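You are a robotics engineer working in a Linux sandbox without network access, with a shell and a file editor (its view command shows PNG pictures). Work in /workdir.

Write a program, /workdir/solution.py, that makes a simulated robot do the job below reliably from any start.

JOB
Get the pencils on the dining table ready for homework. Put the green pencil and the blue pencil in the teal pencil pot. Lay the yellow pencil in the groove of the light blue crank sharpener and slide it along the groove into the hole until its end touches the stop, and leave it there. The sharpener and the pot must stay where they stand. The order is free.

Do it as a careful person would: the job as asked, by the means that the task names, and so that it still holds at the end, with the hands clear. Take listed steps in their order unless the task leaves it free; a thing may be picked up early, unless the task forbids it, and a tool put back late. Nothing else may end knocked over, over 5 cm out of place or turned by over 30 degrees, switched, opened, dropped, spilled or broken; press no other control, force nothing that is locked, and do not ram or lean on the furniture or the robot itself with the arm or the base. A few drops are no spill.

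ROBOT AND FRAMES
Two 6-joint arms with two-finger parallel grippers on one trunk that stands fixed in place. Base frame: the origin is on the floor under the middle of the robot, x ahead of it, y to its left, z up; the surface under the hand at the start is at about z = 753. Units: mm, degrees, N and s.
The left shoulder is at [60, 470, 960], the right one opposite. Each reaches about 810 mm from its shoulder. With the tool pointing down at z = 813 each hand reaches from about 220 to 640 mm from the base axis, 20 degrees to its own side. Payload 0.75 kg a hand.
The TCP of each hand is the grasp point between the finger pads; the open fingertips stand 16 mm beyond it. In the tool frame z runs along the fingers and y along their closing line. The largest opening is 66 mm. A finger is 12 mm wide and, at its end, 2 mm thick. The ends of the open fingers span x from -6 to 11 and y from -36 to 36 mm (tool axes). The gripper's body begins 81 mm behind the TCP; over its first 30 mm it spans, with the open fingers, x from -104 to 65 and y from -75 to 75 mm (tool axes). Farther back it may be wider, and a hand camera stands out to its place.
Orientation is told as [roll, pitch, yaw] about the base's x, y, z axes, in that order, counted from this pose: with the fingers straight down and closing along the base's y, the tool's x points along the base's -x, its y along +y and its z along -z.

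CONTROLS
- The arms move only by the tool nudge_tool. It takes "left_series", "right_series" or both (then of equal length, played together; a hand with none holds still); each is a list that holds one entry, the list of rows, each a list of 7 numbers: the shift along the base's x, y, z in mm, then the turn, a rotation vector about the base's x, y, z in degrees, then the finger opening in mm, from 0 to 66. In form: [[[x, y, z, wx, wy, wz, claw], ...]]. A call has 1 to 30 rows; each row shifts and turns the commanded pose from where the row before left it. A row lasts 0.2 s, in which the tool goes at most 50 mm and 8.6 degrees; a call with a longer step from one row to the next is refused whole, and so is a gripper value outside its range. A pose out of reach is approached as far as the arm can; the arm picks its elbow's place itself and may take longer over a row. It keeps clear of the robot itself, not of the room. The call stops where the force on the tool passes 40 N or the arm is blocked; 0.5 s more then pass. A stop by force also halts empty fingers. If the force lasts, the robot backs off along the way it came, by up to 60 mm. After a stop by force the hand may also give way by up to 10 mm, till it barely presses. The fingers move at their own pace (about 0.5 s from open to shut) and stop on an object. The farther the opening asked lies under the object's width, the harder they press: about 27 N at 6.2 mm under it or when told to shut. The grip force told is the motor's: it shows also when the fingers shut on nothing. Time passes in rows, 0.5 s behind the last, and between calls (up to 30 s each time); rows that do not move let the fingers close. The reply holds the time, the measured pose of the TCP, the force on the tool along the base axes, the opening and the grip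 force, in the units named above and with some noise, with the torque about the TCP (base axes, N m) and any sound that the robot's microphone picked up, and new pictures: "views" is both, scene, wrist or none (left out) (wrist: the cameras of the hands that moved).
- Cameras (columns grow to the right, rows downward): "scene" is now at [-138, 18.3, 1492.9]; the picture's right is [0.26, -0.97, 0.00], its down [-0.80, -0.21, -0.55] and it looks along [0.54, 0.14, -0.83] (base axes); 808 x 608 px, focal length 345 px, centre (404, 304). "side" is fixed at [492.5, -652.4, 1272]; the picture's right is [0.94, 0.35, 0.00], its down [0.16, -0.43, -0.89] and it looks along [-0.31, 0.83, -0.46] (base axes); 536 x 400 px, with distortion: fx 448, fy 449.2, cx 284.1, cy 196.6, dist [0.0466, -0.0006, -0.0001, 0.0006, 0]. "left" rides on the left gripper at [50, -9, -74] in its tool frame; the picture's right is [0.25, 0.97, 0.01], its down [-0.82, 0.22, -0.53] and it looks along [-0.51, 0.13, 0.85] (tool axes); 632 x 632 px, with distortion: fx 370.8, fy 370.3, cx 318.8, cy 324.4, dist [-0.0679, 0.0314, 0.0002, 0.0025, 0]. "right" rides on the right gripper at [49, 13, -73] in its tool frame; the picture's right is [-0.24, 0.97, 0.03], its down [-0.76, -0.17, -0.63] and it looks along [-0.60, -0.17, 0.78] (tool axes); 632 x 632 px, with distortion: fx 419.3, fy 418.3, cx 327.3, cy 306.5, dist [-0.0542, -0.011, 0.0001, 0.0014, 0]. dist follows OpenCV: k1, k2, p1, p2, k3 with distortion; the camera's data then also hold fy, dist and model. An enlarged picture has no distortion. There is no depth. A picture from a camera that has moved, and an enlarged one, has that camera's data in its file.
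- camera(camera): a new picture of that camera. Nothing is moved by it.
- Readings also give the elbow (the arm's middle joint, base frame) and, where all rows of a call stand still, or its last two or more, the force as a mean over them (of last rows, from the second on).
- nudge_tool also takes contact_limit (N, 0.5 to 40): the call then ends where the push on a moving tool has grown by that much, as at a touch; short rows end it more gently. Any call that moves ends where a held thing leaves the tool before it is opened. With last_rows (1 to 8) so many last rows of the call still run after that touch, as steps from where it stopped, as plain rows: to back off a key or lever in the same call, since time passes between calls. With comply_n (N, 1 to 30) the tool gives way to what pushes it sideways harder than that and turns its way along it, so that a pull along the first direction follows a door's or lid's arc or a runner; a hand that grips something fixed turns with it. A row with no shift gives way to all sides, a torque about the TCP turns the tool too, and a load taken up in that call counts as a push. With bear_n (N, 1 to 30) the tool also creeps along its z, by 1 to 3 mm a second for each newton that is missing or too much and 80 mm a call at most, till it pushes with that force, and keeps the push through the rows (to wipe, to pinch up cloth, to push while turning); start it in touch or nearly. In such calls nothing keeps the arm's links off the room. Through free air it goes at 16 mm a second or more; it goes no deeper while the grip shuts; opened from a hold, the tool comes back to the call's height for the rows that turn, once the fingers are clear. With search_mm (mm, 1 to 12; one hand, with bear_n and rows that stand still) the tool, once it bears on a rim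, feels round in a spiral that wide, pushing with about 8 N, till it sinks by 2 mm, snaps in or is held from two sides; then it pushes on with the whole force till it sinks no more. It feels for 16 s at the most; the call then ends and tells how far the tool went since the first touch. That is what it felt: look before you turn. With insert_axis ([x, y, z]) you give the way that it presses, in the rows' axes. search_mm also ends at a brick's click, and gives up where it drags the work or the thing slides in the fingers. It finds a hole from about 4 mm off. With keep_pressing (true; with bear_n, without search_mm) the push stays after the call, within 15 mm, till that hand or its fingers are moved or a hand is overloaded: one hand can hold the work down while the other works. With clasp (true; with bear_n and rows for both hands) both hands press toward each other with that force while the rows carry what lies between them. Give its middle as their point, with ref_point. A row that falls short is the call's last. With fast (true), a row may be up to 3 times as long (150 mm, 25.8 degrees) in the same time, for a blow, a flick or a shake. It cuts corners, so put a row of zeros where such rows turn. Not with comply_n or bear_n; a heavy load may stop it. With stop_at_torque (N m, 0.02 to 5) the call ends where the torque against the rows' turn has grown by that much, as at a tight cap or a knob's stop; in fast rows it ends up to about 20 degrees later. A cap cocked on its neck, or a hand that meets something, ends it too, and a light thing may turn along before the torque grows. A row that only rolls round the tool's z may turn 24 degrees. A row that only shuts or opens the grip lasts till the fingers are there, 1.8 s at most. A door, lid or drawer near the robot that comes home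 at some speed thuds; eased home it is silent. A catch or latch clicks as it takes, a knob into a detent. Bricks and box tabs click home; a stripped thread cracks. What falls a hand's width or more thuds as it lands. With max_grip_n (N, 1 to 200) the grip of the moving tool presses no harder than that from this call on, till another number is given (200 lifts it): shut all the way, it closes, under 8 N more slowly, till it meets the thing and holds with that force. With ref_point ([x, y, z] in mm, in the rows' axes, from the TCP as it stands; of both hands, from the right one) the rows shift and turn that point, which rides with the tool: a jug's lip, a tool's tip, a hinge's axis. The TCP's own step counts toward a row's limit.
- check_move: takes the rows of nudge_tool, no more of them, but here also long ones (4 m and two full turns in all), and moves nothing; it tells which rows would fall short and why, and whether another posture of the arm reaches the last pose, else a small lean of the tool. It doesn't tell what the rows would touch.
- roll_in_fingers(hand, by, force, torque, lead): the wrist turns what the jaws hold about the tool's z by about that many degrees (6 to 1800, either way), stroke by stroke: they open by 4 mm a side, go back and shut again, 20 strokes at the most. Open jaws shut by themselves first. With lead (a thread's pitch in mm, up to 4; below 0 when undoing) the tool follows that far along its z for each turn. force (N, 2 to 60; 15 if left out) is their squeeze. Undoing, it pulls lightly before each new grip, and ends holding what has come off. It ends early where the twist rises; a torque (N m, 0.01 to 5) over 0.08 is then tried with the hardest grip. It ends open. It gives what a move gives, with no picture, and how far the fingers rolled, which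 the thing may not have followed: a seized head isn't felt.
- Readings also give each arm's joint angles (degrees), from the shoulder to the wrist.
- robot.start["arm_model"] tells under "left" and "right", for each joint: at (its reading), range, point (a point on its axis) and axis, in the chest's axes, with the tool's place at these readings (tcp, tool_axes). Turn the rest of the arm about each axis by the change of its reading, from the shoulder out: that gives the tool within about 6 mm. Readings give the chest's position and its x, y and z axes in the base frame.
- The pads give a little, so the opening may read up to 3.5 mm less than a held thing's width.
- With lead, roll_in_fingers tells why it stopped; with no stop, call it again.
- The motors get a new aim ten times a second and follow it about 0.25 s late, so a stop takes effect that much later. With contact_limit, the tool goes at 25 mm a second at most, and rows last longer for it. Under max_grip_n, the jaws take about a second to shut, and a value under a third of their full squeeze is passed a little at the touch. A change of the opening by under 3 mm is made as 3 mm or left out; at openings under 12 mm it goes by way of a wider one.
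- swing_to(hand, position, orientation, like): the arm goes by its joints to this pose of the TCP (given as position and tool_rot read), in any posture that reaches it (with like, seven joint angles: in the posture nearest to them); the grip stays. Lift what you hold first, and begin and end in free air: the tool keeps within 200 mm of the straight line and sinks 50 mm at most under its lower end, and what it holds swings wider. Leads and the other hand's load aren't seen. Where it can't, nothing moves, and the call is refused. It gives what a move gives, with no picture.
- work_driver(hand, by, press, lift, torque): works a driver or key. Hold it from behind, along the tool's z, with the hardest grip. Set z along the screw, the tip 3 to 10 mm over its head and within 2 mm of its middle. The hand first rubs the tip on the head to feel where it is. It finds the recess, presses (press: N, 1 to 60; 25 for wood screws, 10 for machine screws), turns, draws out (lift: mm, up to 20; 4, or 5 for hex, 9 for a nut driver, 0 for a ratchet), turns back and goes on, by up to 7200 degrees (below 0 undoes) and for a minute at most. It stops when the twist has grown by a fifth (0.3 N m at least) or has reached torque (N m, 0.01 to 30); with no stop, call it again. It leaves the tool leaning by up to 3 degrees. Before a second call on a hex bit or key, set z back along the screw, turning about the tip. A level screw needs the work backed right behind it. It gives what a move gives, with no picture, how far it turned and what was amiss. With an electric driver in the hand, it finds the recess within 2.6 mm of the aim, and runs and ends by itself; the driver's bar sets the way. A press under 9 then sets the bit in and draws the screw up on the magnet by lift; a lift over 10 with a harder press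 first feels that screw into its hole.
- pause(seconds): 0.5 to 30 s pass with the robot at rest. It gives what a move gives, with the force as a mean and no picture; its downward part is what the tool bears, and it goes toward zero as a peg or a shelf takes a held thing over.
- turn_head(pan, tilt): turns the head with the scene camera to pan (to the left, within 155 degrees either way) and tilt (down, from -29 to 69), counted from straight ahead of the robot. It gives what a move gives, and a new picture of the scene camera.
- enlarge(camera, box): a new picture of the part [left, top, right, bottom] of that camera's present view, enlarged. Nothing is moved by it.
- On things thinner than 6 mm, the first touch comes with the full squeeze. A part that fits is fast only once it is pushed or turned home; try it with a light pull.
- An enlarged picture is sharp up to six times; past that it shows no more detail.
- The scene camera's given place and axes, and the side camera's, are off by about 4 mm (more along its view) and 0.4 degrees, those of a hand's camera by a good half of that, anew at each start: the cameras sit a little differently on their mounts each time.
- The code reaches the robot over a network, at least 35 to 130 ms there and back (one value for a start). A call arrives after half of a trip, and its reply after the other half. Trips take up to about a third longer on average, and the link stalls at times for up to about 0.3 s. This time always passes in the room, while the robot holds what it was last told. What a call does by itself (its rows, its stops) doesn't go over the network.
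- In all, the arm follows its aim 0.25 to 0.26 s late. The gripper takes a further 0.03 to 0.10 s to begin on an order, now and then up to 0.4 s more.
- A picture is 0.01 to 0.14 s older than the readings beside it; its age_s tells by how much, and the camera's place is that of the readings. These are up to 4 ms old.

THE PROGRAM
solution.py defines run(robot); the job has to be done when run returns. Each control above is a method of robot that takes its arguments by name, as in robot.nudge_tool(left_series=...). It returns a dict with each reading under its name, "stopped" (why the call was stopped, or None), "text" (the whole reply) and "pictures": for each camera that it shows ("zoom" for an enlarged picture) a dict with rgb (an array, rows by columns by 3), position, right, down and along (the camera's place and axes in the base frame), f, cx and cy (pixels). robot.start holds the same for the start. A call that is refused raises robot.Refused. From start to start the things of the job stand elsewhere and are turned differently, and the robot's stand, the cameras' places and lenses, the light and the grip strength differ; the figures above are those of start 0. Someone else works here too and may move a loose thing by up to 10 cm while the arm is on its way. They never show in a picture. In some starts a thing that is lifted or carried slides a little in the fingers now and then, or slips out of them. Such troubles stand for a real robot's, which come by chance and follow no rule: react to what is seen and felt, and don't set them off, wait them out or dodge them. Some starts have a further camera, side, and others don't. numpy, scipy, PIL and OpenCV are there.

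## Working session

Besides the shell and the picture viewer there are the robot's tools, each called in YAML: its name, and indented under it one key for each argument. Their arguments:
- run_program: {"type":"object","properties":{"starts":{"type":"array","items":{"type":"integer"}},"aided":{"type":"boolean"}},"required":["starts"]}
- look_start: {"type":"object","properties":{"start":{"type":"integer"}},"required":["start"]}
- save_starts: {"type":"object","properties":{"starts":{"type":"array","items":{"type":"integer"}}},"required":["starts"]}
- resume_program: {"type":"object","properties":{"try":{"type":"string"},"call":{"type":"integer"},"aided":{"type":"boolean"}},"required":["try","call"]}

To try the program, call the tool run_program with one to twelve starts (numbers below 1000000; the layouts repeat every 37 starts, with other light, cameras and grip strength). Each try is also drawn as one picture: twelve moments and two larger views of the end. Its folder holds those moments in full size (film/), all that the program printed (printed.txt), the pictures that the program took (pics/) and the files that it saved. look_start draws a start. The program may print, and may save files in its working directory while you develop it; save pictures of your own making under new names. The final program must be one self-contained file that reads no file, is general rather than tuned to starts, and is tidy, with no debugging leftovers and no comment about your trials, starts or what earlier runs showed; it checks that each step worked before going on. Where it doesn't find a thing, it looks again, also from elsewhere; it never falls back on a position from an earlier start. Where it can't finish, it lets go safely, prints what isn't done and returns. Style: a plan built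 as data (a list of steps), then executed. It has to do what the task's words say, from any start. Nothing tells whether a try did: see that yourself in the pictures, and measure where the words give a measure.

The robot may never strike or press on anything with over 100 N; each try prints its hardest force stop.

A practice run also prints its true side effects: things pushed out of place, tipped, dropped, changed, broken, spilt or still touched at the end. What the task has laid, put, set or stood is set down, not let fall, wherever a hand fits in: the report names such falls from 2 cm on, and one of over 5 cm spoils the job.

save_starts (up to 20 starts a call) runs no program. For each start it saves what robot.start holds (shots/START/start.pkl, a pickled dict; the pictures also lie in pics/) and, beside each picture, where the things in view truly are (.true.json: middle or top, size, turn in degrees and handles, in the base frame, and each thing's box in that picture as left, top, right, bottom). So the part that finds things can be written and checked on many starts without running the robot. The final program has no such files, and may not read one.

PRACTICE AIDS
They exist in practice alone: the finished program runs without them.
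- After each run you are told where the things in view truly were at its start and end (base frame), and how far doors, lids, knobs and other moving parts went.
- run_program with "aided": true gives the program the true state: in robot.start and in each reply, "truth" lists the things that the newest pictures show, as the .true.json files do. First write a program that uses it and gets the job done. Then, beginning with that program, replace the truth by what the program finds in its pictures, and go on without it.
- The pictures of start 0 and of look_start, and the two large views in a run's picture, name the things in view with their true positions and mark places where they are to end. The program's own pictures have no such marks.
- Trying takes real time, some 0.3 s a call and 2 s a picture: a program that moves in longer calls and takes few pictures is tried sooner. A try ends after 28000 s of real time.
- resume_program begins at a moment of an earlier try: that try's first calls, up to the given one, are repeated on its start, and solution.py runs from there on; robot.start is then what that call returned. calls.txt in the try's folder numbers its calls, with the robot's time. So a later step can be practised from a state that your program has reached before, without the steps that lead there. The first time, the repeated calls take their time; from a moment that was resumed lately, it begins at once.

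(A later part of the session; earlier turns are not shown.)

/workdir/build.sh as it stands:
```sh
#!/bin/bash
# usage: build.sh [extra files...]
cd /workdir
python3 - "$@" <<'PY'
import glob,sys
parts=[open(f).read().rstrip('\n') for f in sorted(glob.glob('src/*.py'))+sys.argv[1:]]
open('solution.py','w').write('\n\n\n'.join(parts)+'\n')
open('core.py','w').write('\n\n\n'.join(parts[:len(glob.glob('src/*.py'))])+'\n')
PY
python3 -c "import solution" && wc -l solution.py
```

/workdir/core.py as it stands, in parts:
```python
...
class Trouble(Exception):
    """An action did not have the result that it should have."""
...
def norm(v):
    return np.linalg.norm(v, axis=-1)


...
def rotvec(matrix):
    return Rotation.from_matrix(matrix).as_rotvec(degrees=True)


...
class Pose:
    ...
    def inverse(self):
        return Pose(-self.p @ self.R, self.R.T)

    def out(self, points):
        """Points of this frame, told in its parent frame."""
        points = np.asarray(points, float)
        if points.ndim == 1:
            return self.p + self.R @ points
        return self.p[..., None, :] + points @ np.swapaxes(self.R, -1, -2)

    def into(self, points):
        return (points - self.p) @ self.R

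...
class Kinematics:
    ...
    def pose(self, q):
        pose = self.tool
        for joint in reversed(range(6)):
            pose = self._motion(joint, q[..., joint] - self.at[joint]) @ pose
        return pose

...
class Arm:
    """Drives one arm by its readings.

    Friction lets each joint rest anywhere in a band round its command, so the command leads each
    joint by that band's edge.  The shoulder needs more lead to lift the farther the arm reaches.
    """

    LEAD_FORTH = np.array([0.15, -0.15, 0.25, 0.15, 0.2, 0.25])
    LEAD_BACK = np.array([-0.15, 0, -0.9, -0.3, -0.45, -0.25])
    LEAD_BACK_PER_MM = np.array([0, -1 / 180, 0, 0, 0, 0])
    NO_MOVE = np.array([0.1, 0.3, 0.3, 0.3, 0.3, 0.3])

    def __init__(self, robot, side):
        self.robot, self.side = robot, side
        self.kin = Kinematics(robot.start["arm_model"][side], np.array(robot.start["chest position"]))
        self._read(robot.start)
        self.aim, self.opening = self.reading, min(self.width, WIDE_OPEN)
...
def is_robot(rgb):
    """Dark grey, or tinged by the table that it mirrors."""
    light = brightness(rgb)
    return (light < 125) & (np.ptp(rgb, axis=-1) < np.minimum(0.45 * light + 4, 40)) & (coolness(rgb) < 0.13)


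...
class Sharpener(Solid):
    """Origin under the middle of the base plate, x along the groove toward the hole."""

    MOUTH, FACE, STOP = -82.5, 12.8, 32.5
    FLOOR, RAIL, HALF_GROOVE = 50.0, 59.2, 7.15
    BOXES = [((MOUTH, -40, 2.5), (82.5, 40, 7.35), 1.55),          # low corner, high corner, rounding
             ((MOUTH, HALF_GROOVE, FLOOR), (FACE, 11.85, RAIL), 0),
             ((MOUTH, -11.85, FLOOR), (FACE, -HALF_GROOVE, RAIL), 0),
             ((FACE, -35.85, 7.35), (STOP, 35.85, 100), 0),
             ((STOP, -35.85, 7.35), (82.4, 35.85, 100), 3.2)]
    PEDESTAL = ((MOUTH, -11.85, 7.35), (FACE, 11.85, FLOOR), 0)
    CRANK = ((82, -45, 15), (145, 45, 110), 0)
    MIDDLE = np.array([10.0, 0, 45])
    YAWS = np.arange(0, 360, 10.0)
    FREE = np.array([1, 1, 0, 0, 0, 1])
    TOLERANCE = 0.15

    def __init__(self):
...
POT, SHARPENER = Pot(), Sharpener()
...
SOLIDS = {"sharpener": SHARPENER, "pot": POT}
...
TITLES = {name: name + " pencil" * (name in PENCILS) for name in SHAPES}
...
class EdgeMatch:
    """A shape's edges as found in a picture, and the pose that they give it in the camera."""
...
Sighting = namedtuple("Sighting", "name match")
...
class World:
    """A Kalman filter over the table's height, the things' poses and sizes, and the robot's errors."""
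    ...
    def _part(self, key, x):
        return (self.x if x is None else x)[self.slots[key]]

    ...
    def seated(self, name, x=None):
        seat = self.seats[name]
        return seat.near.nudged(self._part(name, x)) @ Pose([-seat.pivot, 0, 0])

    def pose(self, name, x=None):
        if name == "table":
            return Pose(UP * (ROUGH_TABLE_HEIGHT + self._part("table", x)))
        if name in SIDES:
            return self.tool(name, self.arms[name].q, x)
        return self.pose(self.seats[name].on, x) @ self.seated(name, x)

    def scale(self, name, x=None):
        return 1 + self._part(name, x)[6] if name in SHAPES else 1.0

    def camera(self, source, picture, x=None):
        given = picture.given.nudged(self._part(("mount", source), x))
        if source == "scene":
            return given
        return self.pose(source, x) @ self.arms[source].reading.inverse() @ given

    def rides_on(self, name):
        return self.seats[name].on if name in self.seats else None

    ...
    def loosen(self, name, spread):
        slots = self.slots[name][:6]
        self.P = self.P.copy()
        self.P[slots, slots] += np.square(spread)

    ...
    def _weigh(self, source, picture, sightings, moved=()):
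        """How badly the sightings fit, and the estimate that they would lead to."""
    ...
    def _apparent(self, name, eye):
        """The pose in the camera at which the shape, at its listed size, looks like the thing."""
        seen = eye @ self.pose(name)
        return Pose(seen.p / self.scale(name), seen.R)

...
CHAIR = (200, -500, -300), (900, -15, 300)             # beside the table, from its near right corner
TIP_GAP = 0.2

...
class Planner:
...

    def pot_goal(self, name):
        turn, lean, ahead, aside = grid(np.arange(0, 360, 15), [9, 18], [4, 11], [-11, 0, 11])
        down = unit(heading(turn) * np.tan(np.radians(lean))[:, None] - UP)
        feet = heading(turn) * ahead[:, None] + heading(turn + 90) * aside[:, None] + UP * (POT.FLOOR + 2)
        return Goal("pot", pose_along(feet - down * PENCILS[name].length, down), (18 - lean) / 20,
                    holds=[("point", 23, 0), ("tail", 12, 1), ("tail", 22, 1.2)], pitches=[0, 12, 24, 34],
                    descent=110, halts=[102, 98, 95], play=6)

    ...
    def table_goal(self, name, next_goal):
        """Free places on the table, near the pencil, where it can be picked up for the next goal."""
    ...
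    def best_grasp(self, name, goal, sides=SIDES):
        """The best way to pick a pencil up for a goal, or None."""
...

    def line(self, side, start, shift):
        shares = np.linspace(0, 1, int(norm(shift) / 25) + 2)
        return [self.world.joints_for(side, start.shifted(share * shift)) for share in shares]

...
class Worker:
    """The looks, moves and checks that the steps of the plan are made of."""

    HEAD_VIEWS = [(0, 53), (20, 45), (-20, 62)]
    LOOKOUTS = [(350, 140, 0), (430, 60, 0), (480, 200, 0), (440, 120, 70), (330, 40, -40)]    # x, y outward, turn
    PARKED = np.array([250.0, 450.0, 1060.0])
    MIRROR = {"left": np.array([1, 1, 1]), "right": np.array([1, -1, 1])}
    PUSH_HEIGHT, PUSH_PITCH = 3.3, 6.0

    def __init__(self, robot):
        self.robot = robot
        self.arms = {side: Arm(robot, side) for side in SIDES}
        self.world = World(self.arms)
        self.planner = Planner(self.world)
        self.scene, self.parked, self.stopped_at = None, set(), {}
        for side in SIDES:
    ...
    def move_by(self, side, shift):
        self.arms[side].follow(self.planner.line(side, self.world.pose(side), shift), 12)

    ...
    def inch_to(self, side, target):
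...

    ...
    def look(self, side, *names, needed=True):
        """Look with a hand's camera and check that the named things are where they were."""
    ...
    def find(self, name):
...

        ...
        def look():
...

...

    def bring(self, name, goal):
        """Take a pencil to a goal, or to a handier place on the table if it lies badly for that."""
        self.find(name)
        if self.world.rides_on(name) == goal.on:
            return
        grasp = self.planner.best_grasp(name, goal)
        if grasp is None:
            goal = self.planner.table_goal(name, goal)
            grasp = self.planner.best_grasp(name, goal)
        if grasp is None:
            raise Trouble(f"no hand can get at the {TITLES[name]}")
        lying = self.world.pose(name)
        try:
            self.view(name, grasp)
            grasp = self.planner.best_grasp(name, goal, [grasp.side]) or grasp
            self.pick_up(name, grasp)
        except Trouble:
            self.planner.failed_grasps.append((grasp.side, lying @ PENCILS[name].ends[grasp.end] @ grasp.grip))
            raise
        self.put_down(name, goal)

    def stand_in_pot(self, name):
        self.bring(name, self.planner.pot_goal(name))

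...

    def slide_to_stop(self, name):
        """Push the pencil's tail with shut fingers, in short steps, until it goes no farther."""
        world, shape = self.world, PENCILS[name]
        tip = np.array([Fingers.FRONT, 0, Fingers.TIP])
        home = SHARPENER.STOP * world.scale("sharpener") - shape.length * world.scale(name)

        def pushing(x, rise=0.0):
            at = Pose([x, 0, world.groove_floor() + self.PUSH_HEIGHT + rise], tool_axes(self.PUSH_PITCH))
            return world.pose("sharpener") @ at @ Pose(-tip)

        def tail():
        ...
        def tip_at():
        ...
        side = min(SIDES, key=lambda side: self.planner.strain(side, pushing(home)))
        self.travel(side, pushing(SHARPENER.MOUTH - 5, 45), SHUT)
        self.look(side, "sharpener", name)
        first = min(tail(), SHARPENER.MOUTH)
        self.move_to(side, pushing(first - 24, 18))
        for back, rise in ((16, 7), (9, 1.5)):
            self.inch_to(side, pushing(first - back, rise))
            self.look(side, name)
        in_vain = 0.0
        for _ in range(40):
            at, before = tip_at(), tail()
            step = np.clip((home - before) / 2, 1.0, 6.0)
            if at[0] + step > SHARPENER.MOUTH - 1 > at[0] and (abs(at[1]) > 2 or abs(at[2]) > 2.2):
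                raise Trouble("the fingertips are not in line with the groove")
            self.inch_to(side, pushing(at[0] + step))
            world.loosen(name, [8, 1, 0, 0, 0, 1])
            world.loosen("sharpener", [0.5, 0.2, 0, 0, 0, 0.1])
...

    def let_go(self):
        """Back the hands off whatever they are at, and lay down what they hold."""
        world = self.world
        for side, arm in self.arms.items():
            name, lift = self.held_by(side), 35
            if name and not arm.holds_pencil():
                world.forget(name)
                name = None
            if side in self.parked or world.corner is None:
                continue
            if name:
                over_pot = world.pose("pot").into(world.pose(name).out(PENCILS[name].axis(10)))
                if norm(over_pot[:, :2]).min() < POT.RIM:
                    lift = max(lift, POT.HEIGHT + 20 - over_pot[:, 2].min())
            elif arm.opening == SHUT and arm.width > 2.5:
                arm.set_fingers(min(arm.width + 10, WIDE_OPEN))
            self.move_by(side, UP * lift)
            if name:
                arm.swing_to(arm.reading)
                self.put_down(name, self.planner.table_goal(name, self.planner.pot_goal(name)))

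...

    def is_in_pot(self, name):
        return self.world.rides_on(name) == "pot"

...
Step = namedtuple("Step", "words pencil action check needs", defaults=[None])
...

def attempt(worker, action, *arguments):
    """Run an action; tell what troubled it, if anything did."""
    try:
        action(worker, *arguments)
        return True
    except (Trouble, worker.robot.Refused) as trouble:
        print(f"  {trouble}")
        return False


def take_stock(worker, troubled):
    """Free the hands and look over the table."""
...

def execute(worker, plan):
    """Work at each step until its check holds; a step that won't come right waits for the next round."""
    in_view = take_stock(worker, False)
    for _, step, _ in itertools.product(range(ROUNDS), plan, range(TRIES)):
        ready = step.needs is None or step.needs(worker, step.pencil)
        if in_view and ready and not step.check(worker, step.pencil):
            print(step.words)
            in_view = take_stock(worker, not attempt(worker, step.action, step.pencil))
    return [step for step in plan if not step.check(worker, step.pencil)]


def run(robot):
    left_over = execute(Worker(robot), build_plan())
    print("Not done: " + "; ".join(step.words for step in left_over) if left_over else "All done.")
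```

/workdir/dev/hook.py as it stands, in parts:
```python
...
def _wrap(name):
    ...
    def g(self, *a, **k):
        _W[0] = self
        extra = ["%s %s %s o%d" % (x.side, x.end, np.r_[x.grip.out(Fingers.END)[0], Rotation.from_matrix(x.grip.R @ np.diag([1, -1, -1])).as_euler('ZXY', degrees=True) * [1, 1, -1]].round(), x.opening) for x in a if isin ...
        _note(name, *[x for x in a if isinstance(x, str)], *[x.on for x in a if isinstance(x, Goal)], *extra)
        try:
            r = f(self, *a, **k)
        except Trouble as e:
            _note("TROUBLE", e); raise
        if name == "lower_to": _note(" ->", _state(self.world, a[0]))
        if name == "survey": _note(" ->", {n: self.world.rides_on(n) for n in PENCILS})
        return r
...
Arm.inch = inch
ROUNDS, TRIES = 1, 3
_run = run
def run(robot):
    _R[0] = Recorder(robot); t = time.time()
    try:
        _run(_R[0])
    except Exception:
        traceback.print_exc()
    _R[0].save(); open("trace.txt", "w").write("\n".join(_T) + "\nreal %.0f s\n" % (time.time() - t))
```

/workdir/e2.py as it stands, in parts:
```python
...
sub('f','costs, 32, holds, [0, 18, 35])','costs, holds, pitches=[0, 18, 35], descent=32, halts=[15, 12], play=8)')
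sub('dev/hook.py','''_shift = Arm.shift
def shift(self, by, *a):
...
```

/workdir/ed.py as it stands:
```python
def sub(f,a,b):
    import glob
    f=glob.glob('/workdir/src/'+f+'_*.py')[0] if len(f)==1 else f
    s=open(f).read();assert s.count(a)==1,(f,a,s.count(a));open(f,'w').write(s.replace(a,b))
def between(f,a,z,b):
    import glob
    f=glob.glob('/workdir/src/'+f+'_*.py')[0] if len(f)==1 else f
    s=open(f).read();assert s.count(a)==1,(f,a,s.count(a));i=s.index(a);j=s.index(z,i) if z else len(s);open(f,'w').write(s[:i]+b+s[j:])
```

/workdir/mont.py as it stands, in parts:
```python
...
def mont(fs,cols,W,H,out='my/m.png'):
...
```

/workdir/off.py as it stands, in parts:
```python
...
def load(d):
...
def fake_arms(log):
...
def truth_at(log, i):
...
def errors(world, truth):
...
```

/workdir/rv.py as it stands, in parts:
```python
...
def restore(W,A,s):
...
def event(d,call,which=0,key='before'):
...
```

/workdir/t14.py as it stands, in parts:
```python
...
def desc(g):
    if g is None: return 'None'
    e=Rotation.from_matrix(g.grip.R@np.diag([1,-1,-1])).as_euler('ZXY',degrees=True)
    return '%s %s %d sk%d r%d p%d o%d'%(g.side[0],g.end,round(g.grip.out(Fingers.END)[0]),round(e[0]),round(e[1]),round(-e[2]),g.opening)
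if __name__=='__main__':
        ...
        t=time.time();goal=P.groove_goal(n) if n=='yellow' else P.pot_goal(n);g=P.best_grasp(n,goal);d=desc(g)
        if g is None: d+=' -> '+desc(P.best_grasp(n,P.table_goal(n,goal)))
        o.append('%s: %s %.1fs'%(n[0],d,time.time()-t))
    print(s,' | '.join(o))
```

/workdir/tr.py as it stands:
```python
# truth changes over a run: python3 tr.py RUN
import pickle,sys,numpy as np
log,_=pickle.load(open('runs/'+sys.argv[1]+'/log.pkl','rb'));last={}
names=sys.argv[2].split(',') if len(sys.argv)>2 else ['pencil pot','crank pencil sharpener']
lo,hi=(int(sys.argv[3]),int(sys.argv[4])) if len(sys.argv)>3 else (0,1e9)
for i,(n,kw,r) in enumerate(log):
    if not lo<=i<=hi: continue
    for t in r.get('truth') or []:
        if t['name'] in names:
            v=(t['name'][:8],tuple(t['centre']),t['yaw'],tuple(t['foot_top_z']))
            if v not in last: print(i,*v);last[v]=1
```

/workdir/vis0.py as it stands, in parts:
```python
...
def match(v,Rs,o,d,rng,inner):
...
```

```bash
cd /workdir && cat > e3.py <<'E'
from ed import *
sub('b','[0.15, -0.15, 0.25, 0.15, 0.2, 0.25]','[0.15, -0.2, 0.05, 0.05, 0.05, 0.1]')
sub('b','[-0.15, 0, -0.9, -0.3, -0.45, -0.25]','[-0.15, 0, -0.65, -0.2, -0.3, -0.1]')
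sub('c','MOUTH, FACE, STOP = -82.5, 12.8, 32.5','MOUTH, FACE, STOP = -82.5, 12.8, 27.8')
sub('c','((FACE, -35.85, 7.35), (STOP, 35.85, 100), 0)','((FACE, -35.85, 7.35), (32.5, 35.85, 100), 0)')
sub('c','((STOP, -35.85, 7.35), (82.4','((32.5, -35.85, 7.35), (82.4')
sub('g','PUSH_PITCH = 3.3, 6.0','PUSH_PITCH = 3.6, 6.0')
between('g','        in_vain = 0.0','    def let_go','''        stood, resists = [], False
        while not resists and len(stood) < 40 and tip_at()[0] < home + 5:
            at = tip_at()
            step = np.clip((home - at[0]) / 2, 1.0, 6.0)
            if at[0] < SHARPENER.MOUTH - 1 < at[0] + step and np.abs(at[1:]).max() > 1.6:
                step = 0
            stood.append(world.pose("sharpener").p)
            self.inch_to(side, pushing(at[0] + step))
            world.loosen(name, [8, 1, 0, 0, 0, 1])
            world.loosen("sharpener", [0.7, 0.2, 0, 0, 0, 0.1])
            self.look(side, name, *["sharpener"] * int(at[0] + step > SHARPENER.MOUTH - 10))
            given_way = -world.pose("sharpener").into(np.median(stood[-5:], 0))[0]
            resists = given_way > (0.5 if tail() > home - 2 else 1.5)
        self.move_by(side, world.pose("sharpener").R @ [-22, 0, 14])
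        world.loosen(name, [10, 1, 0, 0, 0, 1])
        self.look(side, "sharpener", name)
        if not resists or tail() < home - 3:
            raise Trouble(f"the {TITLES[name]} has not reached the stop")
        self.stopped_at[name] = tail()

''')
between('g','    def stand_in_pot','    def slide_to_stop','')
between('g','    def bring(','        lying = self','''    def effort(self, name, place):
        """How awkward it is just now to get a pencil to a place."""
        if name not in self.world.seats:
            return np.inf
        if self.is_in(name, place):
            return 0.0
        grasp = self.planner.best_grasp(name, self.planner.goal(name, place))
        return grasp.cost if grasp else 100.0

    def bring(self, name, place):
        """Take a pencil to the pot or the sharpener, or to a handier spot if it lies badly for that."""
        self.find(name)
        if self.is_in(name, place):
            return
        goal, grasp = self.planner.next_move(name, place)
''')
sub('g','def slide_to_stop(self, name):','def slide_to_stop(self, name, _):')
between('g','    def is_in_pot',None,'''    def is_in(self, name, place):
        return self.world.rides_on(name) == place

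    def is_at_stop(self, name, place):
        return self.is_in(name, place) and self.world.seated(name).p[0] > self.stopped_at.get(name, np.inf) - 3
''')
sub('f','''    def pot_goal(''','''    def goal(self, name, place):
        return {"pot": self.pot_goal, "sharpener": self.groove_goal}[place](name)

    def pot_goal(''')
sub('f','''    def line(self''','''    def next_move(self, name, place):
        """A goal and a grasp: for the place itself, or else for a spot on the way if that is far easier."""
        goal = self.goal(name, place)
        grasp = self.best_grasp(name, goal)
        if grasp is None or grasp.cost > DETOUR + 3:
            spot = self.table_goal(name, goal)
            easier = self.best_grasp(name, spot)
            if easier and (grasp is None or easier.cost + DETOUR < grasp.cost):
                return spot, easier
        if grasp is None:
            raise Trouble(f"no hand can get at the {TITLES[name]}")
        return goal, grasp

    def line(self''')
sub('f','TIP_GAP = 0.2','TIP_GAP, DETOUR = 0.2, 4.0')
between('h','Step = ','def attempt','''Step = namedtuple("Step", "words pencil place action check after", defaults=[None])
TRIES = 8


def build_plan():
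    lay = Step("lay the yellow pencil in the groove", "yellow", "sharpener", Worker.bring, Worker.is_in)
    return [
        Step("put the green pencil in the pot", "green", "pot", Worker.bring, Worker.is_in),
        Step("put the blue pencil in the pot", "blue", "pot", Worker.bring, Worker.is_in),
        lay,
        Step("slide the yellow pencil to the stop", "yellow", "sharpener", Worker.slide_to_stop, Worker.is_at_stop,
             after=lay),
    ]


''')
between('h','def execute','def run(','''def execute(worker, plan):
    """Work at the steps, the easiest first, until their checks hold; give those that are not done."""
    def done(step):
        return step is None or step.check(worker, step.pencil, step.place)

    tries, troubled = dict.fromkeys(plan, 0), False
    while take_stock(worker, troubled):
        due = [step for step in plan if done(step.after) and not done(step) and tries[step] < TRIES]
        if not due:
            break
        step = min(due, key=lambda step: worker.effort(step.pencil, step.place) + 3 * tries[step])
        print(step.words)
        tries[step] += 1
        troubled = not attempt(worker, step.action, step.pencil, step.place)
    return [step for step in plan if not done(step)]


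''')
sub('dev/hook.py','ROUNDS, TRIES = 1, 3','TRIES = 4')
sub('dev/hook.py','"%s %s %s o%d" % (','"%s %s %s o%d c%.1f" % (')
sub('dev/hook.py','.round(), x.opening) for','.round(), x.opening, x.cost) for')
between('t14.py','        if g is None: d+=','        o.append','''        if g is None or g.cost>5: d+=' -> '+desc(P.best_grasp(n,P.table_goal(n,goal)))
        else: d='%.1f'%g.cost
''')
sub('t14.py',"o%d'%(","o%d c%.1f'%(");sub('t14.py',"g.opening)","g.opening,g.cost)");sub('t14.py',"'%s: %s %.1fs'%(n[0],d,time.time()-t)","'%s: %s'%(n[0],d)")
E
python3 e3.py && ./build.sh dev/record.py dev/hook.py && python3 t14.py
```

```text
1780 solution.py
0 g: 0.9 | b: None -> r point 48 sk0 r10 p0 o20 c5.6 | y: l tail 19 sk10 r10 p15 o20 c8.2 -> l tail 30 sk10 r10 p18 o20 c11.9
1 g: 0.4 | b: 2.0 | y: None -> l point 30 sk0 r0 p35 o20 c7.4
2 g: 0.2 | b: 1.1 | y: 3.2
3 g: 2.9 | b: 1.5 | y: 3.4
4 g: 0.6 | b: 2.8 | y: l tail 12 sk10 r0 p-15 o20 c5.8 -> l point 30 sk0 r0 p0 o20 c6.7
5 g: 0.1 | b: 0.4 | y: l tail 12 sk10 r0 p15 o14 c5.6 -> r point 30 sk10 r0 p18 o20 c4.6
6 g: 2.3 | b: 4.5 | y: 3.1
7 g: 0.4 | b: 3.5 | y: l tail 19 sk0 r0 p-15 o20 c5.5 -> l point 30 sk-10 r0 p0 o20 c5.9
8 g: 0.3 | b: 4.0 | y: l tail 12 sk-10 r10 p-15 o20 c9.1 -> r point 14 sk-20 r0 p18 o20 c9.7
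9 g: 2.1 | b: 0.4 | y: l tail 8 sk-10 r0 p25 o20 c8.0 -> l tail 14 sk-10 r0 p35 o20 c5.8
10 g: 3.9 | b: 3.7 | y: 3.1
11 g: 1.1 | b: 0.6 | y: l tail 19 sk-20 r-10 p-15 o20 c14.5 -> l point 14 sk0 r0 p0 o20 c5.3
12 g: l tail 22 sk20 r-10 p0 o20 c11.7 -> l tail 48 sk0 r0 p0 o20 c3.6 | b: 0.2 | y: l tail 8 sk-10 r-10 p15 o20 c9.6 -> l tail 14 sk-10 r-10 p18 o20 c13.0
13 g: 2.2 | b: 2.4 | y: 4.3
14 g: 1.4 | b: 1.3 | y: 3.1
15 g: 0.8 | b: 0.9 | y: 3.1
16 g: 2.9 | b: 4.3 | y: 4.4
17 g: 1.2 | b: 2.8 | y: 3.1
18 g: 0.9 | b: 3.5 | y: 3.9
19 g: 1.8 | b: 0.4 | y: l tail 19 sk-10 r0 p-5 o20 c8.0 -> l tail 30 sk-10 r0 p0 o20 c7.5
```

run_program:
  starts: [0,1,8,11,12,9]
  aided: true

```text
start 0: the program ran to its end; ended at 317 s after 177 calls; force stops 0; side effects: none; picture: runs/017_start0/film.png
truly, at the start (base frame, mm): coloured pencil middle [411.0, -106.0, 756.0], turned 126.0 degrees; pencil pot middle [402.0, 11.0, 800.0], turned -25.0 degrees; coloured pencil middle [336.0, -84.0, 756.0], turned -106.0 degrees; pencil middle [415.0, 116.0, 756.0], turned -53.0 degrees; sharpener bore top [422.0, 210.0, 803.0], turned -101.0 degrees; crank pencil sharpener middle [443.0, 206.0, 803.0], turned -101.0 degrees; sharpener crank middle [546.0, 186.0, 793.0], turned to -0.0 degrees (shut 0.0, open 360.0)
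truly, at the end (base frame, mm): coloured pencil middle [415.0, 3.0, 817.0], turned 8.0 degrees; pencil pot middle [403.0, 11.0, 800.0], turned -24.0 degrees; coloured pencil middle [398.0, 26.0, 818.0], turned 110.0 degrees; pencil middle [421.0, 211.0, 806.0], turned -11.0 degrees; sharpener bore top [423.0, 210.0, 803.0], turned -101.0 degrees; crank pencil sharpener middle [444.0, 206.0, 803.0], turned -101.0 degrees
truly, parts that move: sharpener crank turns from 0 (shut) to 360 (open) degrees: -0 at the start, -0 to -0 on the way, -0 at the end
put the blue pencil in the pot
lay the yellow pencil in the groove
slide the yellow pencil to the stop
put the green pencil in the pot
put the green pencil in the pot
All done.

start 1: the program ran to its end; ended at 366 s after 211 calls; force stops 0; side effects: none; picture: runs/017_start1/film.png
truly, at the start (base frame, mm): coloured pencil middle [430.0, -181.0, 744.0], turned -90.0 degrees; pencil pot middle [499.0, -79.0, 788.0], turned -85.0 degrees; coloured pencil middle [383.0, -141.0, 744.0], turned -67.0 degrees; pencil middle [469.0, -16.0, 744.0], turned 168.0 degrees; sharpener bore top [466.0, 137.0, 790.0], turned -101.0 degrees; crank pencil sharpener middle [487.0, 133.0, 790.0], turned -101.0 degrees; sharpener crank middle [591.0, 114.0, 781.0], turned to -0.0 degrees (shut 0.0, open 360.0)
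truly, at the end (base frame, mm): coloured pencil middle [509.0, -81.0, 804.0], turned -19.0 degrees; pencil pot middle [498.0, -81.0, 788.0], turned -85.0 degrees; coloured pencil middle [489.0, -70.0, 805.0], turned 82.0 degrees; pencil middle [449.0, 139.0, 794.0], turned -11.0 degrees; sharpener bore top [466.0, 137.0, 790.0], turned -101.0 degrees
truly, parts that move: sharpener crank turns from 0 (shut) to 360 (open) degrees: -0 at the start, -0 to -0 on the way, 0 at the end
put the green pencil in the pot
put the blue pencil in the pot
lay the yellow pencil in the groove
lay the yellow pencil in the groove
slide the yellow pencil to the stop
  the left camera does not show the sharpener
slide the yellow pencil to the stop
  the left camera does not show the sharpener
slide the yellow pencil to the stop
  the left camera does not show the sharpener
slide the yellow pencil to the stop
  the left camera does not show the sharpener
Not done: slide the yellow pencil to the stop

start 8: the program ran to its end; ended at 243 s after 149 calls; force stops 0; side effects: none; picture: runs/017_start8/film.png
truly, at the start (base frame, mm): coloured pencil middle [345.0, -167.0, 748.0], turned 50.0 degrees; pencil pot middle [472.0, -85.0, 792.0], turned -104.0 degrees; coloured pencil middle [297.0, 2.0, 748.0], turned -93.0 degrees; pencil middle [399.0, -15.0, 748.0], turned -125.0 degrees; sharpener bore top [434.0, 126.0, 795.0], turned -106.0 degrees; crank pencil sharpener middle [455.0, 120.0, 795.0], turned -106.0 degrees
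truly, at the end (base frame, mm): coloured pencil middle [488.0, -80.0, 811.0], turned 162.0 degrees; pencil pot middle [472.0, -85.0, 792.0], turned -104.0 degrees; coloured pencil middle [488.0, -90.0, 810.0], turned -14.0 degrees; pencil middle [433.0, 126.0, 798.0], turned -16.0 degrees; sharpener bore top [435.0, 125.0, 795.0], turned -106.0 degrees
truly, parts that move: sharpener crank turns from 0 (shut) to 360 (open) degrees: -0 at the start, -0 to -0 on the way, -0 at the end
put the blue pencil in the pot
put the green pencil in the pot
lay the yellow pencil in the groove
slide the yellow pencil to the stop
All done.

start 11: the program ran to its end; ended at 314 s after 194 calls; force stops 0; side effects: none; picture: runs/017_start11/film.png
truly, at the start (base frame, mm): coloured pencil middle [457.0, -33.0, 754.0], turned 172.0 degrees; pencil pot middle [471.0, 82.0, 798.0], turned 74.0 degrees; coloured pencil middle [315.0, -51.0, 754.0], turned 104.0 degrees; pencil middle [403.0, 141.0, 754.0], turned 175.0 degrees; sharpener bore top [436.0, 219.0, 800.0], turned -85.0 degrees; crank pencil sharpener middle [458.0, 221.0, 800.0], turned -85.0 degrees; sharpener crank middle [563.0, 231.0, 791.0], turned to -0.0 degrees (shut 0.0, open 360.0)
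truly, at the end (base frame, mm): coloured pencil middle [486.0, 74.0, 816.0], turned 6.0 degrees; pencil pot middle [471.0, 83.0, 798.0], turned 74.0 degrees; coloured pencil middle [481.0, 90.0, 813.0], turned 9.0 degrees; pencil middle [435.0, 218.0, 804.0], turned 5.0 degrees; sharpener bore top [437.0, 219.0, 800.0], turned -85.0 degrees; crank pencil sharpener middle [459.0, 221.0, 800.0], turned -85.0 degrees
truly, parts that move: sharpener crank turns from 0 (shut) to 360 (open) degrees: -0 at the start, -0 to -0 on the way, -0 at the end
put the green pencil in the pot
put the blue pencil in the pot
lay the yellow pencil in the groove
lay the yellow pencil in the groove
  the yellow pencil is not where it was
lay the yellow pencil in the groove
slide the yellow pencil to the stop
All done.

start 12: the program ran to its end; ended at 218 s after 108 calls; force stops 0; side effects: none; picture: runs/017_start12/film.png
truly, at the start (base frame, mm): coloured pencil middle [332.0, -191.0, 752.0], turned -64.0 degrees; pencil pot middle [365.0, -71.0, 796.0], turned 96.0 degrees; coloured pencil middle [279.0, 12.0, 752.0], turned -35.0 degrees; pencil middle [390.0, -11.0, 752.0], turned -11.0 degrees; sharpener bore top [430.0, 103.0, 798.0], turned -80.0 degrees; crank pencil sharpener middle [451.0, 107.0, 798.0], turned -80.0 degrees; sharpener crank middle [555.0, 125.0, 788.0], turned to -0.0 degrees (shut 0.0, open 360.0)
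truly, at the end (base frame, mm): coloured pencil middle [375.0, -66.0, 812.0], turned -9.0 degrees; pencil pot middle [362.0, -73.0, 796.0], turned 95.0 degrees; coloured pencil middle [373.0, -80.0, 812.0], turned 176.0 degrees; pencil middle [463.0, -11.0, 752.0], turned -11.0 degrees; sharpener bore top [430.0, 103.0, 798.0], turned -80.0 degrees
truly, parts that move: sharpener crank turns from 0 (shut) to 360 (open) degrees: -0 at the start, -0 to -0 on the way, -0 at the end
put the blue pencil in the pot
lay the yellow pencil in the groove
  the left camera does not show the yellow pencil
put the green pencil in the pot
lay the yellow pencil in the groove
  no hand can get at the yellow pencil
lay the yellow pencil in the groove
  no hand can get at the yellow pencil
lay the yellow pencil in the groove
  no hand can get at the yellow pencil
Not done: lay the yellow pencil in the groove; slide the yellow pencil to the stop

start 9: the program ran to its end; ended at 234 s after 150 calls; force stops 0; side effects: none; picture: runs/017_start9/film.png
truly, at the start (base frame, mm): coloured pencil middle [357.0, -93.0, 757.0], turned -93.0 degrees; pencil pot middle [506.0, -14.0, 801.0], turned -170.0 degrees; coloured pencil middle [421.0, -52.0, 757.0], turned -68.0 degrees; pencil middle [465.0, 90.0, 757.0], turned 38.0 degrees; sharpener bore top [475.0, 215.0, 804.0], turned -101.0 degrees; crank pencil sharpener middle [496.0, 211.0, 804.0], turned -101.0 degrees; sharpener crank middle [600.0, 191.0, 794.0], turned to -0.0 degrees (shut 0.0, open 360.0)
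truly, at the end (base frame, mm): coloured pencil middle [539.0, -15.0, 821.0], turned 3.0 degrees; pencil pot middle [521.0, -6.0, 801.0], turned -168.0 degrees; coloured pencil middle [534.0, 0.0, 819.0], turned 2.0 degrees; pencil middle [475.0, 216.0, 807.0], turned -11.0 degrees; sharpener bore top [477.0, 215.0, 804.0], turned -101.0 degrees
truly, parts that move: sharpener crank turns from 0 (shut) to 360 (open) degrees: -0 at the start, -0 to -0 on the way, -0 at the end
put the green pencil in the pot
put the blue pencil in the pot
lay the yellow pencil in the groove
slide the yellow pencil to the stop
All done.
```

```bash
cd /workdir; cat > tc.sh <<'E'
#!/bin/bash
# compact trace: tc.sh RUN from to
awk -v a=$2 -v b=$3 '$1>=a && $1<=b' runs/$1/trace.txt | grep -v "${4:-see scene}" | sed 's/ see left//; s/ see right//; s/ w [0-9.]*//' | awk '/inch/{printf "%s ", $0; next}1' | tr -s ' '
E
chmod +x tc.sh; for s in 9 12 1 0 11; do echo "s$s"; python3 tr.py 017_start$s "pencil pot"; done; grep -n "put_down\|pick_up" runs/017_start9/trace.txt; ./tc.sh 017_start9 24 40; python3 tr.py 017_start9 "coloured pencil" 26 40; tail -qn1 runs/017_*/trace.txt
```

```text
s9
0 pencil p (506.0, -14.0, 801.0) -170.0 (754.0, 849.0)
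27 pencil p (519.0, -9.0, 801.0) -168.0 (754.0, 849.0)
34 pencil p (520.0, -9.0, 801.0) -168.0 (754.0, 849.0)
35 pencil p (520.0, -6.0, 801.0) -168.0 (754.0, 849.0)
69 pencil p (521.0, -6.0, 801.0) -168.0 (754.0, 849.0)
s12
0 pencil p (365.0, -71.0, 796.0) 96.0 (748.0, 843.0)
34 pencil p (362.0, -72.0, 796.0) 95.0 (748.0, 843.0)
35 pencil p (362.0, -73.0, 796.0) 95.0 (748.0, 843.0)
s1
0 pencil p (499.0, -79.0, 788.0) -85.0 (740.0, 836.0)
33 pencil p (500.0, -79.0, 788.0) -85.0 (740.0, 836.0)
57 pencil p (498.0, -81.0, 788.0) -86.0 (740.0, 836.0)
58 pencil p (498.0, -81.0, 788.0) -85.0 (740.0, 836.0)
s0
0 pencil p (402.0, 11.0, 800.0) -25.0 (753.0, 848.0)
170 pencil p (403.0, 11.0, 800.0) -24.0 (753.0, 848.0)
s11
0 pencil p (471.0, 82.0, 798.0) 74.0 (750.0, 846.0)
68 pencil p (471.0, 83.0, 798.0) 74.0 (750.0, 846.0)
14:12 pick_up green right point [23. -0.  0. 12.] o20 c0.4
27:25 put_down green pot
48:47 pick_up blue right point [23. -0.  0. 12.] o20 c0.7
60:59 put_down blue pot
79:80 pick_up yellow left tail [ 12. -10.   0.  15.] o20 c4.8
93:94 put_down yellow sharpener
25 g tipz 33.7 g in hand [106. 0.1 -1.4] pitch -12.3 yaw -0.1
25 put_down green pot
28 g tipz 209.9 g in hand [106.2 0. -1.3] pitch -12.7 yaw -0.5 ends [-12.1 -9.4 113.6] [ 28.2 -10.7 237.2]
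30 inch [13.9 5.2 -3.7] miss [-1.7 1. -2. ] 31 g tipz 204.2 g in hand [106.2 0. -1.4] pitch -12.9 yaw -0.6 ends [-12.9 -9.6 107.8] [ 27.1 -10. 231.5]
32 lower_to right
33 inch [-0.4 -0. -7.4] miss [-0.2 0. -2.1] 34 inch [ 0.2 -0.1 -2.7] miss [-0.3 0.6 2.2] 35 inch [ 0.3 -0.6 -2.2] miss [0.6 1.4 2.1] 35 -> tipz 106.2 g in hand [106.2 0. -1.4] pitch -12.9 yaw -0.6 ends [-10.7 -8. 9.8] [ 29.5 -9.7 133.4]
37 survey
26 coloured (358.0, -91.0, 790.0) -93.0 (786.0, 794.0)
26 coloured (421.0, -52.0, 757.0) -68.0 (754.0, 761.0)
27 coloured (520.0, -22.0, 926.0) 2.0 (861.0, 990.0)
30 coloured (532.0, -16.0, 920.0) 4.0 (855.0, 985.0)
32 coloured (533.0, -18.0, 832.0) 6.0 (767.0, 896.0)
33 coloured (532.0, -18.0, 823.0) 6.0 (758.0, 887.0)
34 coloured (532.0, -18.0, 822.0) 7.0 (758.0, 887.0)
35 coloured (533.0, -16.0, 822.0) 3.0 (758.0, 887.0)
36 coloured (539.0, -15.0, 821.0) 4.0 (758.0, 885.0)
real 469 s
real 507 s
real 461 s
real 369 s
real 385 s
real 360 s
```

```bash
cd /workdir && cat > t26.py <<'E'
# true vs estimated pose of the held pencil at release and at the start of the descent
from rv import *
import re,glob
for d in sorted(sum((glob.glob('runs/'+a+'*') for a in sys.argv[1:]),[])):
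    log,ev=load(d);out=[]
    for l in open(d+'/trace.txt'):
        m=re.match(r'(\d+)  -> .* ([gb]) in hand.*ends \[(.*?)\] \[(.*?)\]',l)
        if not m: continue
        c=int(m[1]);e=np.array([m[3].split(),m[4].split()],float);T=log[c][2]['truth'];pot=[t for t in truth_at(log,c) if t['name']=='pencil pot'][0];o=np.r_[pot['centre'][:2],pot['foot_top_z'][0]]
        near=lambda T,p:min((np.array(t['centre'])-o for t in T if t['name']=='coloured pencil'),key=lambda v:norm(v-p))
        t=near(T,e.mean(0));t2=near(log[c+2][2]['truth'],t)
        out.append('foot %.1f err %s fall %d'%(e[:,2].min(),(e.mean(0)-t).round(1),t[2]-t2[2]))
    print(d[5:],' | '.join(out))
E
python3 t26.py 014 017; ./tc.sh 017_start1 140 175 | tail -22 | cut -c1-150; python3 rv.py -500 017_start1 $(grep TROUBLE runs/017_start1/trace.txt | head -2 | cut -d' ' -f1) 017_start12 $(grep "see scene sp.*Y" runs/017_start12/trace.txt | tail -1 | cut -d' ' -f1 | awk '{print $1+1}')
```

```text
014_start2 foot 6.9 err [-0.5 -0.5  1.7] fall 4 | foot 6.6 err [0.2 2.3 1.3] fall 3
014_start3 foot 7.4 err [ 2.8 -3.5  0.2] fall 6 | foot 8.1 err [ 0.7 -1.9  1. ] fall 3
017_start0 foot 6.5 err [0.4 0.9 1.3] fall 2 | foot 6.7 err [0.8 0.4 1.6] fall 3
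017_start1 foot 8.3 err [ 4.4 -2.7  2.2] fall 4 | foot 5.3 err [0.9 0.8 0.2] fall 2
017_start11 foot 6.8 err [-0.2 -0.6 -0.4] fall 3 | foot 7.0 err [ 0.1 -0.5 -0.2] fall 6
017_start12 foot 7.5 err [0.8 1.1 2.3] fall 3 | foot 7.6 err [ 0.9 -2.8  0.8] fall 7
017_start8 foot 8.3 err [ 3.1 -0.   4.2] fall 1 | foot 6.3 err [-1.4  0.8  1.2] fall 1
017_start9 foot 9.8 err [-3.6  1.2  3.6] fall 1 | foot 7.8 err [-0.3  3.1  2.6] fall 2
140 inch [ -0.7 0.8 -12. ] miss [ 0.1 -0.4 0.6] 141 inch [-0.1 0.4 -8.5] miss [-0.3 0.5 0.8] 142 inch [ 0.3 -0.5 -0.8] miss [ 0.7 -0.6 0.4] 143 inch [
146 survey
152 -> {'green': 'pot', 'blue': 'pot', 'yellow': 'sharpener'}
152 slide_to_stop yellow sharpener
155 y tipz 97.7 tail [-109.95 -1.19 53.48] tip [-87.9 -0.9 98.8] sh [487.5 131.3]
156 y tipz 97.7 tail [-109.95 -1.19 53.49] tip [-88. -0.9 98.8] sh [487.5 131.2]
156 TROUBLE the left camera does not show the sharpener
156 let_go
157 survey
163 -> {'green': 'pot', 'blue': 'pot', 'yellow': 'sharpener'}
163 slide_to_stop yellow sharpener
166 y tipz 97.6 tail [-109.8 -1.21 53.51] tip [-87.3 -0.6 98.7] sh [487.5 131.2]
167 y tipz 97.6 tail [-109.82 -1.21 53.51] tip [-87.3 -0.6 98.7] sh [487.5 131.2]
167 TROUBLE the left camera does not show the sharpener
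167 let_go
168 survey
174 -> {'green': 'pot', 'blue': 'pot', 'yellow': 'sharpener'}
174 slide_to_stop yellow sharpener
156 left ['yellow'] ['yellow'] s(0.5 -1.8 -1.8 |0.5) p(1.6 -2.6 -1.8) g(11.4 -5.0 3.1 |-4.9) b(14.5 3.5 -1.3 |41.9) y(1.2 -1.6 -2.4 |0.3)
167 left ['yellow'] ['yellow'] s(0.5 -1.8 -1.8 |0.5) p(1.6 -2.6 -1.8) g(11.5 -5.1 3.2 |-4.9) b(-4.5 14.2 -0.2 |139.9) y(1.4 -1.7 -2.3 |0.3)
108 scene ['sharpener', 'pot', 'yellow'] ['sharpener', 'pot', 'yellow'] s(10.6 -1.3 -1.6 |0.2) p(11.3 -1.8 -1.6) g(18.6 -3.6 3.4 |6.1) b(19.5 -3.2 3.4 |177.8) y(12.1 -1.2 -2.1 |-0.0)
```

View /workdir/my/m.png

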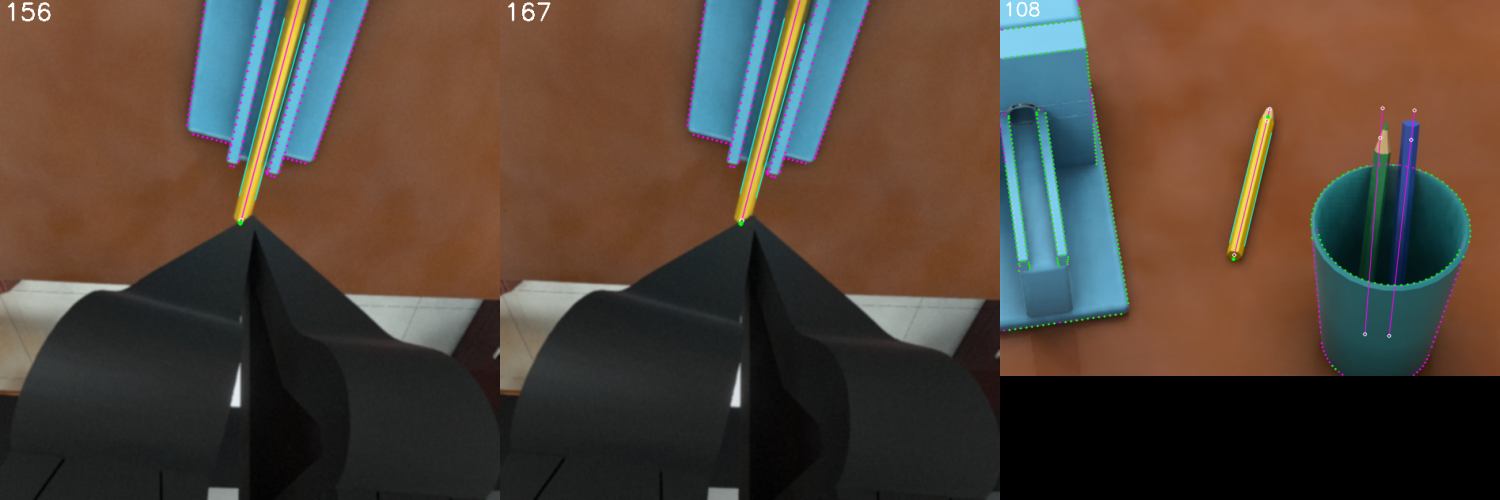

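```bash
cd /workdir && cat > t27.py <<'E'
from rv import *
ims=[]
for a in sys.argv[1:]:
    d,c,n=a.split(':');W,e,p,log=event('runs/'+d,int(c),0);cam=W.camera(e['source'],p);ex=W._apparent(n,cam.inverse())
    for spans in ((14,),(14,7,4,3),(4,3)):
        m=EdgeMatch(p,SOLIDS[n],ex,spans,np.repeat([.03,.3],3));r=ex.inverse()@m.seen
        print(a,spans,m.good,len(m.points),r.p,rotvec(r.R),W._weigh(e['source'],p,[Sighting(n,m)])[0] if hasattr(m,'noise') else None)
    im=p.rgb[...,::-1].astype(np.uint8).copy();im[is_robot(p.rgb)]=(0,0,255)
    for q in m.pixels: cv2.circle(im,tuple(q.round().astype(int).tolist()),1,(0,255,0),-1)
    ims.append(im)
mont(ims,3,520,520)
E
python3 t27.py 017_start1:156:sharpener 017_start12:108:pot; cat > t28.py <<'E'
from rv import *
d='runs/'+sys.argv[1];log,ev=load(d);A=fake_arms(log);W=World(A);last=np.zeros(3)
for e in ev:
    restore(W,A,e['after'])
    if 'sharpener' in W.seats and norm(W.pose('sharpener').p-last)>1.5:
        last=W.pose('sharpener').p;print(e['call'],e['source'],''.join(n[0] for n in e['found']),errors(W,truth_at(log,e['call']))[:50],W._part(('mount','scene'),None),W.scale('sharpener').round(3))
E
python3 t28.py 017_start12
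```

```text
017_start1:156:sharpener (14,) False 23 [0. 0. 0.] [0. 0. 0.] None
017_start1:156:sharpener (14, 7, 4, 3) False 23 [0. 0. 0.] [0. 0. 0.] None
017_start1:156:sharpener (4, 3) True 93 [ 1.11  0.01 -1.02] [-0.23  0.15 -0.02] 6.061888172008227
017_start12:108:pot (14,) False 39 [-1.14  0.03  1.45] [-0.05 -0.04  0.  ] 0.7161890749550475
017_start12:108:pot (14, 7, 4, 3) True 68 [-0.25 -0.02  0.24] [ 0.02  0.11 -0.  ] 0.7687167229522026
017_start12:108:pot (4, 3) True 70 [-0.32 -0.01  0.38] [0.02 0.09 0.  ] 0.7716219781599486
4 scene sp s(6.3 -3.5 3.3 |0.0) p(6.1 -3.2 3.3) [-0.03 -0.02  0.29 -0.07  0.06 -0.04] 1.0
6 scene s s(5.1 -5.6 3.5 |0.1) p(5.6 -5.1 3.5) [-0.1  -0.04  0.36 -0.11  0.19 -0.13] 1.001
4 scene spgby s(6.5 -5.2 1.6 |0.0) p(6.7 -5.2 1.6) g(7.4 -6.0 1. [-0.09 -0.06  0.01 -0.11  0.18 -0.12] 1.003
15 left b s(9.0 -2.9 0.4 |0.1) p(9.3 -3.1 0.4) g(10.0 -3.8 - [-1.67 -0.65  1.97 -0.06  0.14 -0.15] 1.004
48 left lspgy s(9.4 -1.4 -0.6 |0.2) p(10.2 -1.7 -0.6) b(18.8 -3. [-2.04 -0.66  0.44 -0.08  0.09 -0.21] 1.006
78 right g s(10.5 -1.3 -1.7 |0.2) p(11.0 -1.8 -1.7) b(19.7 -3 [-2.09 -0.73  0.32 -0.07  0.1  -0.2 ] 1.008
```

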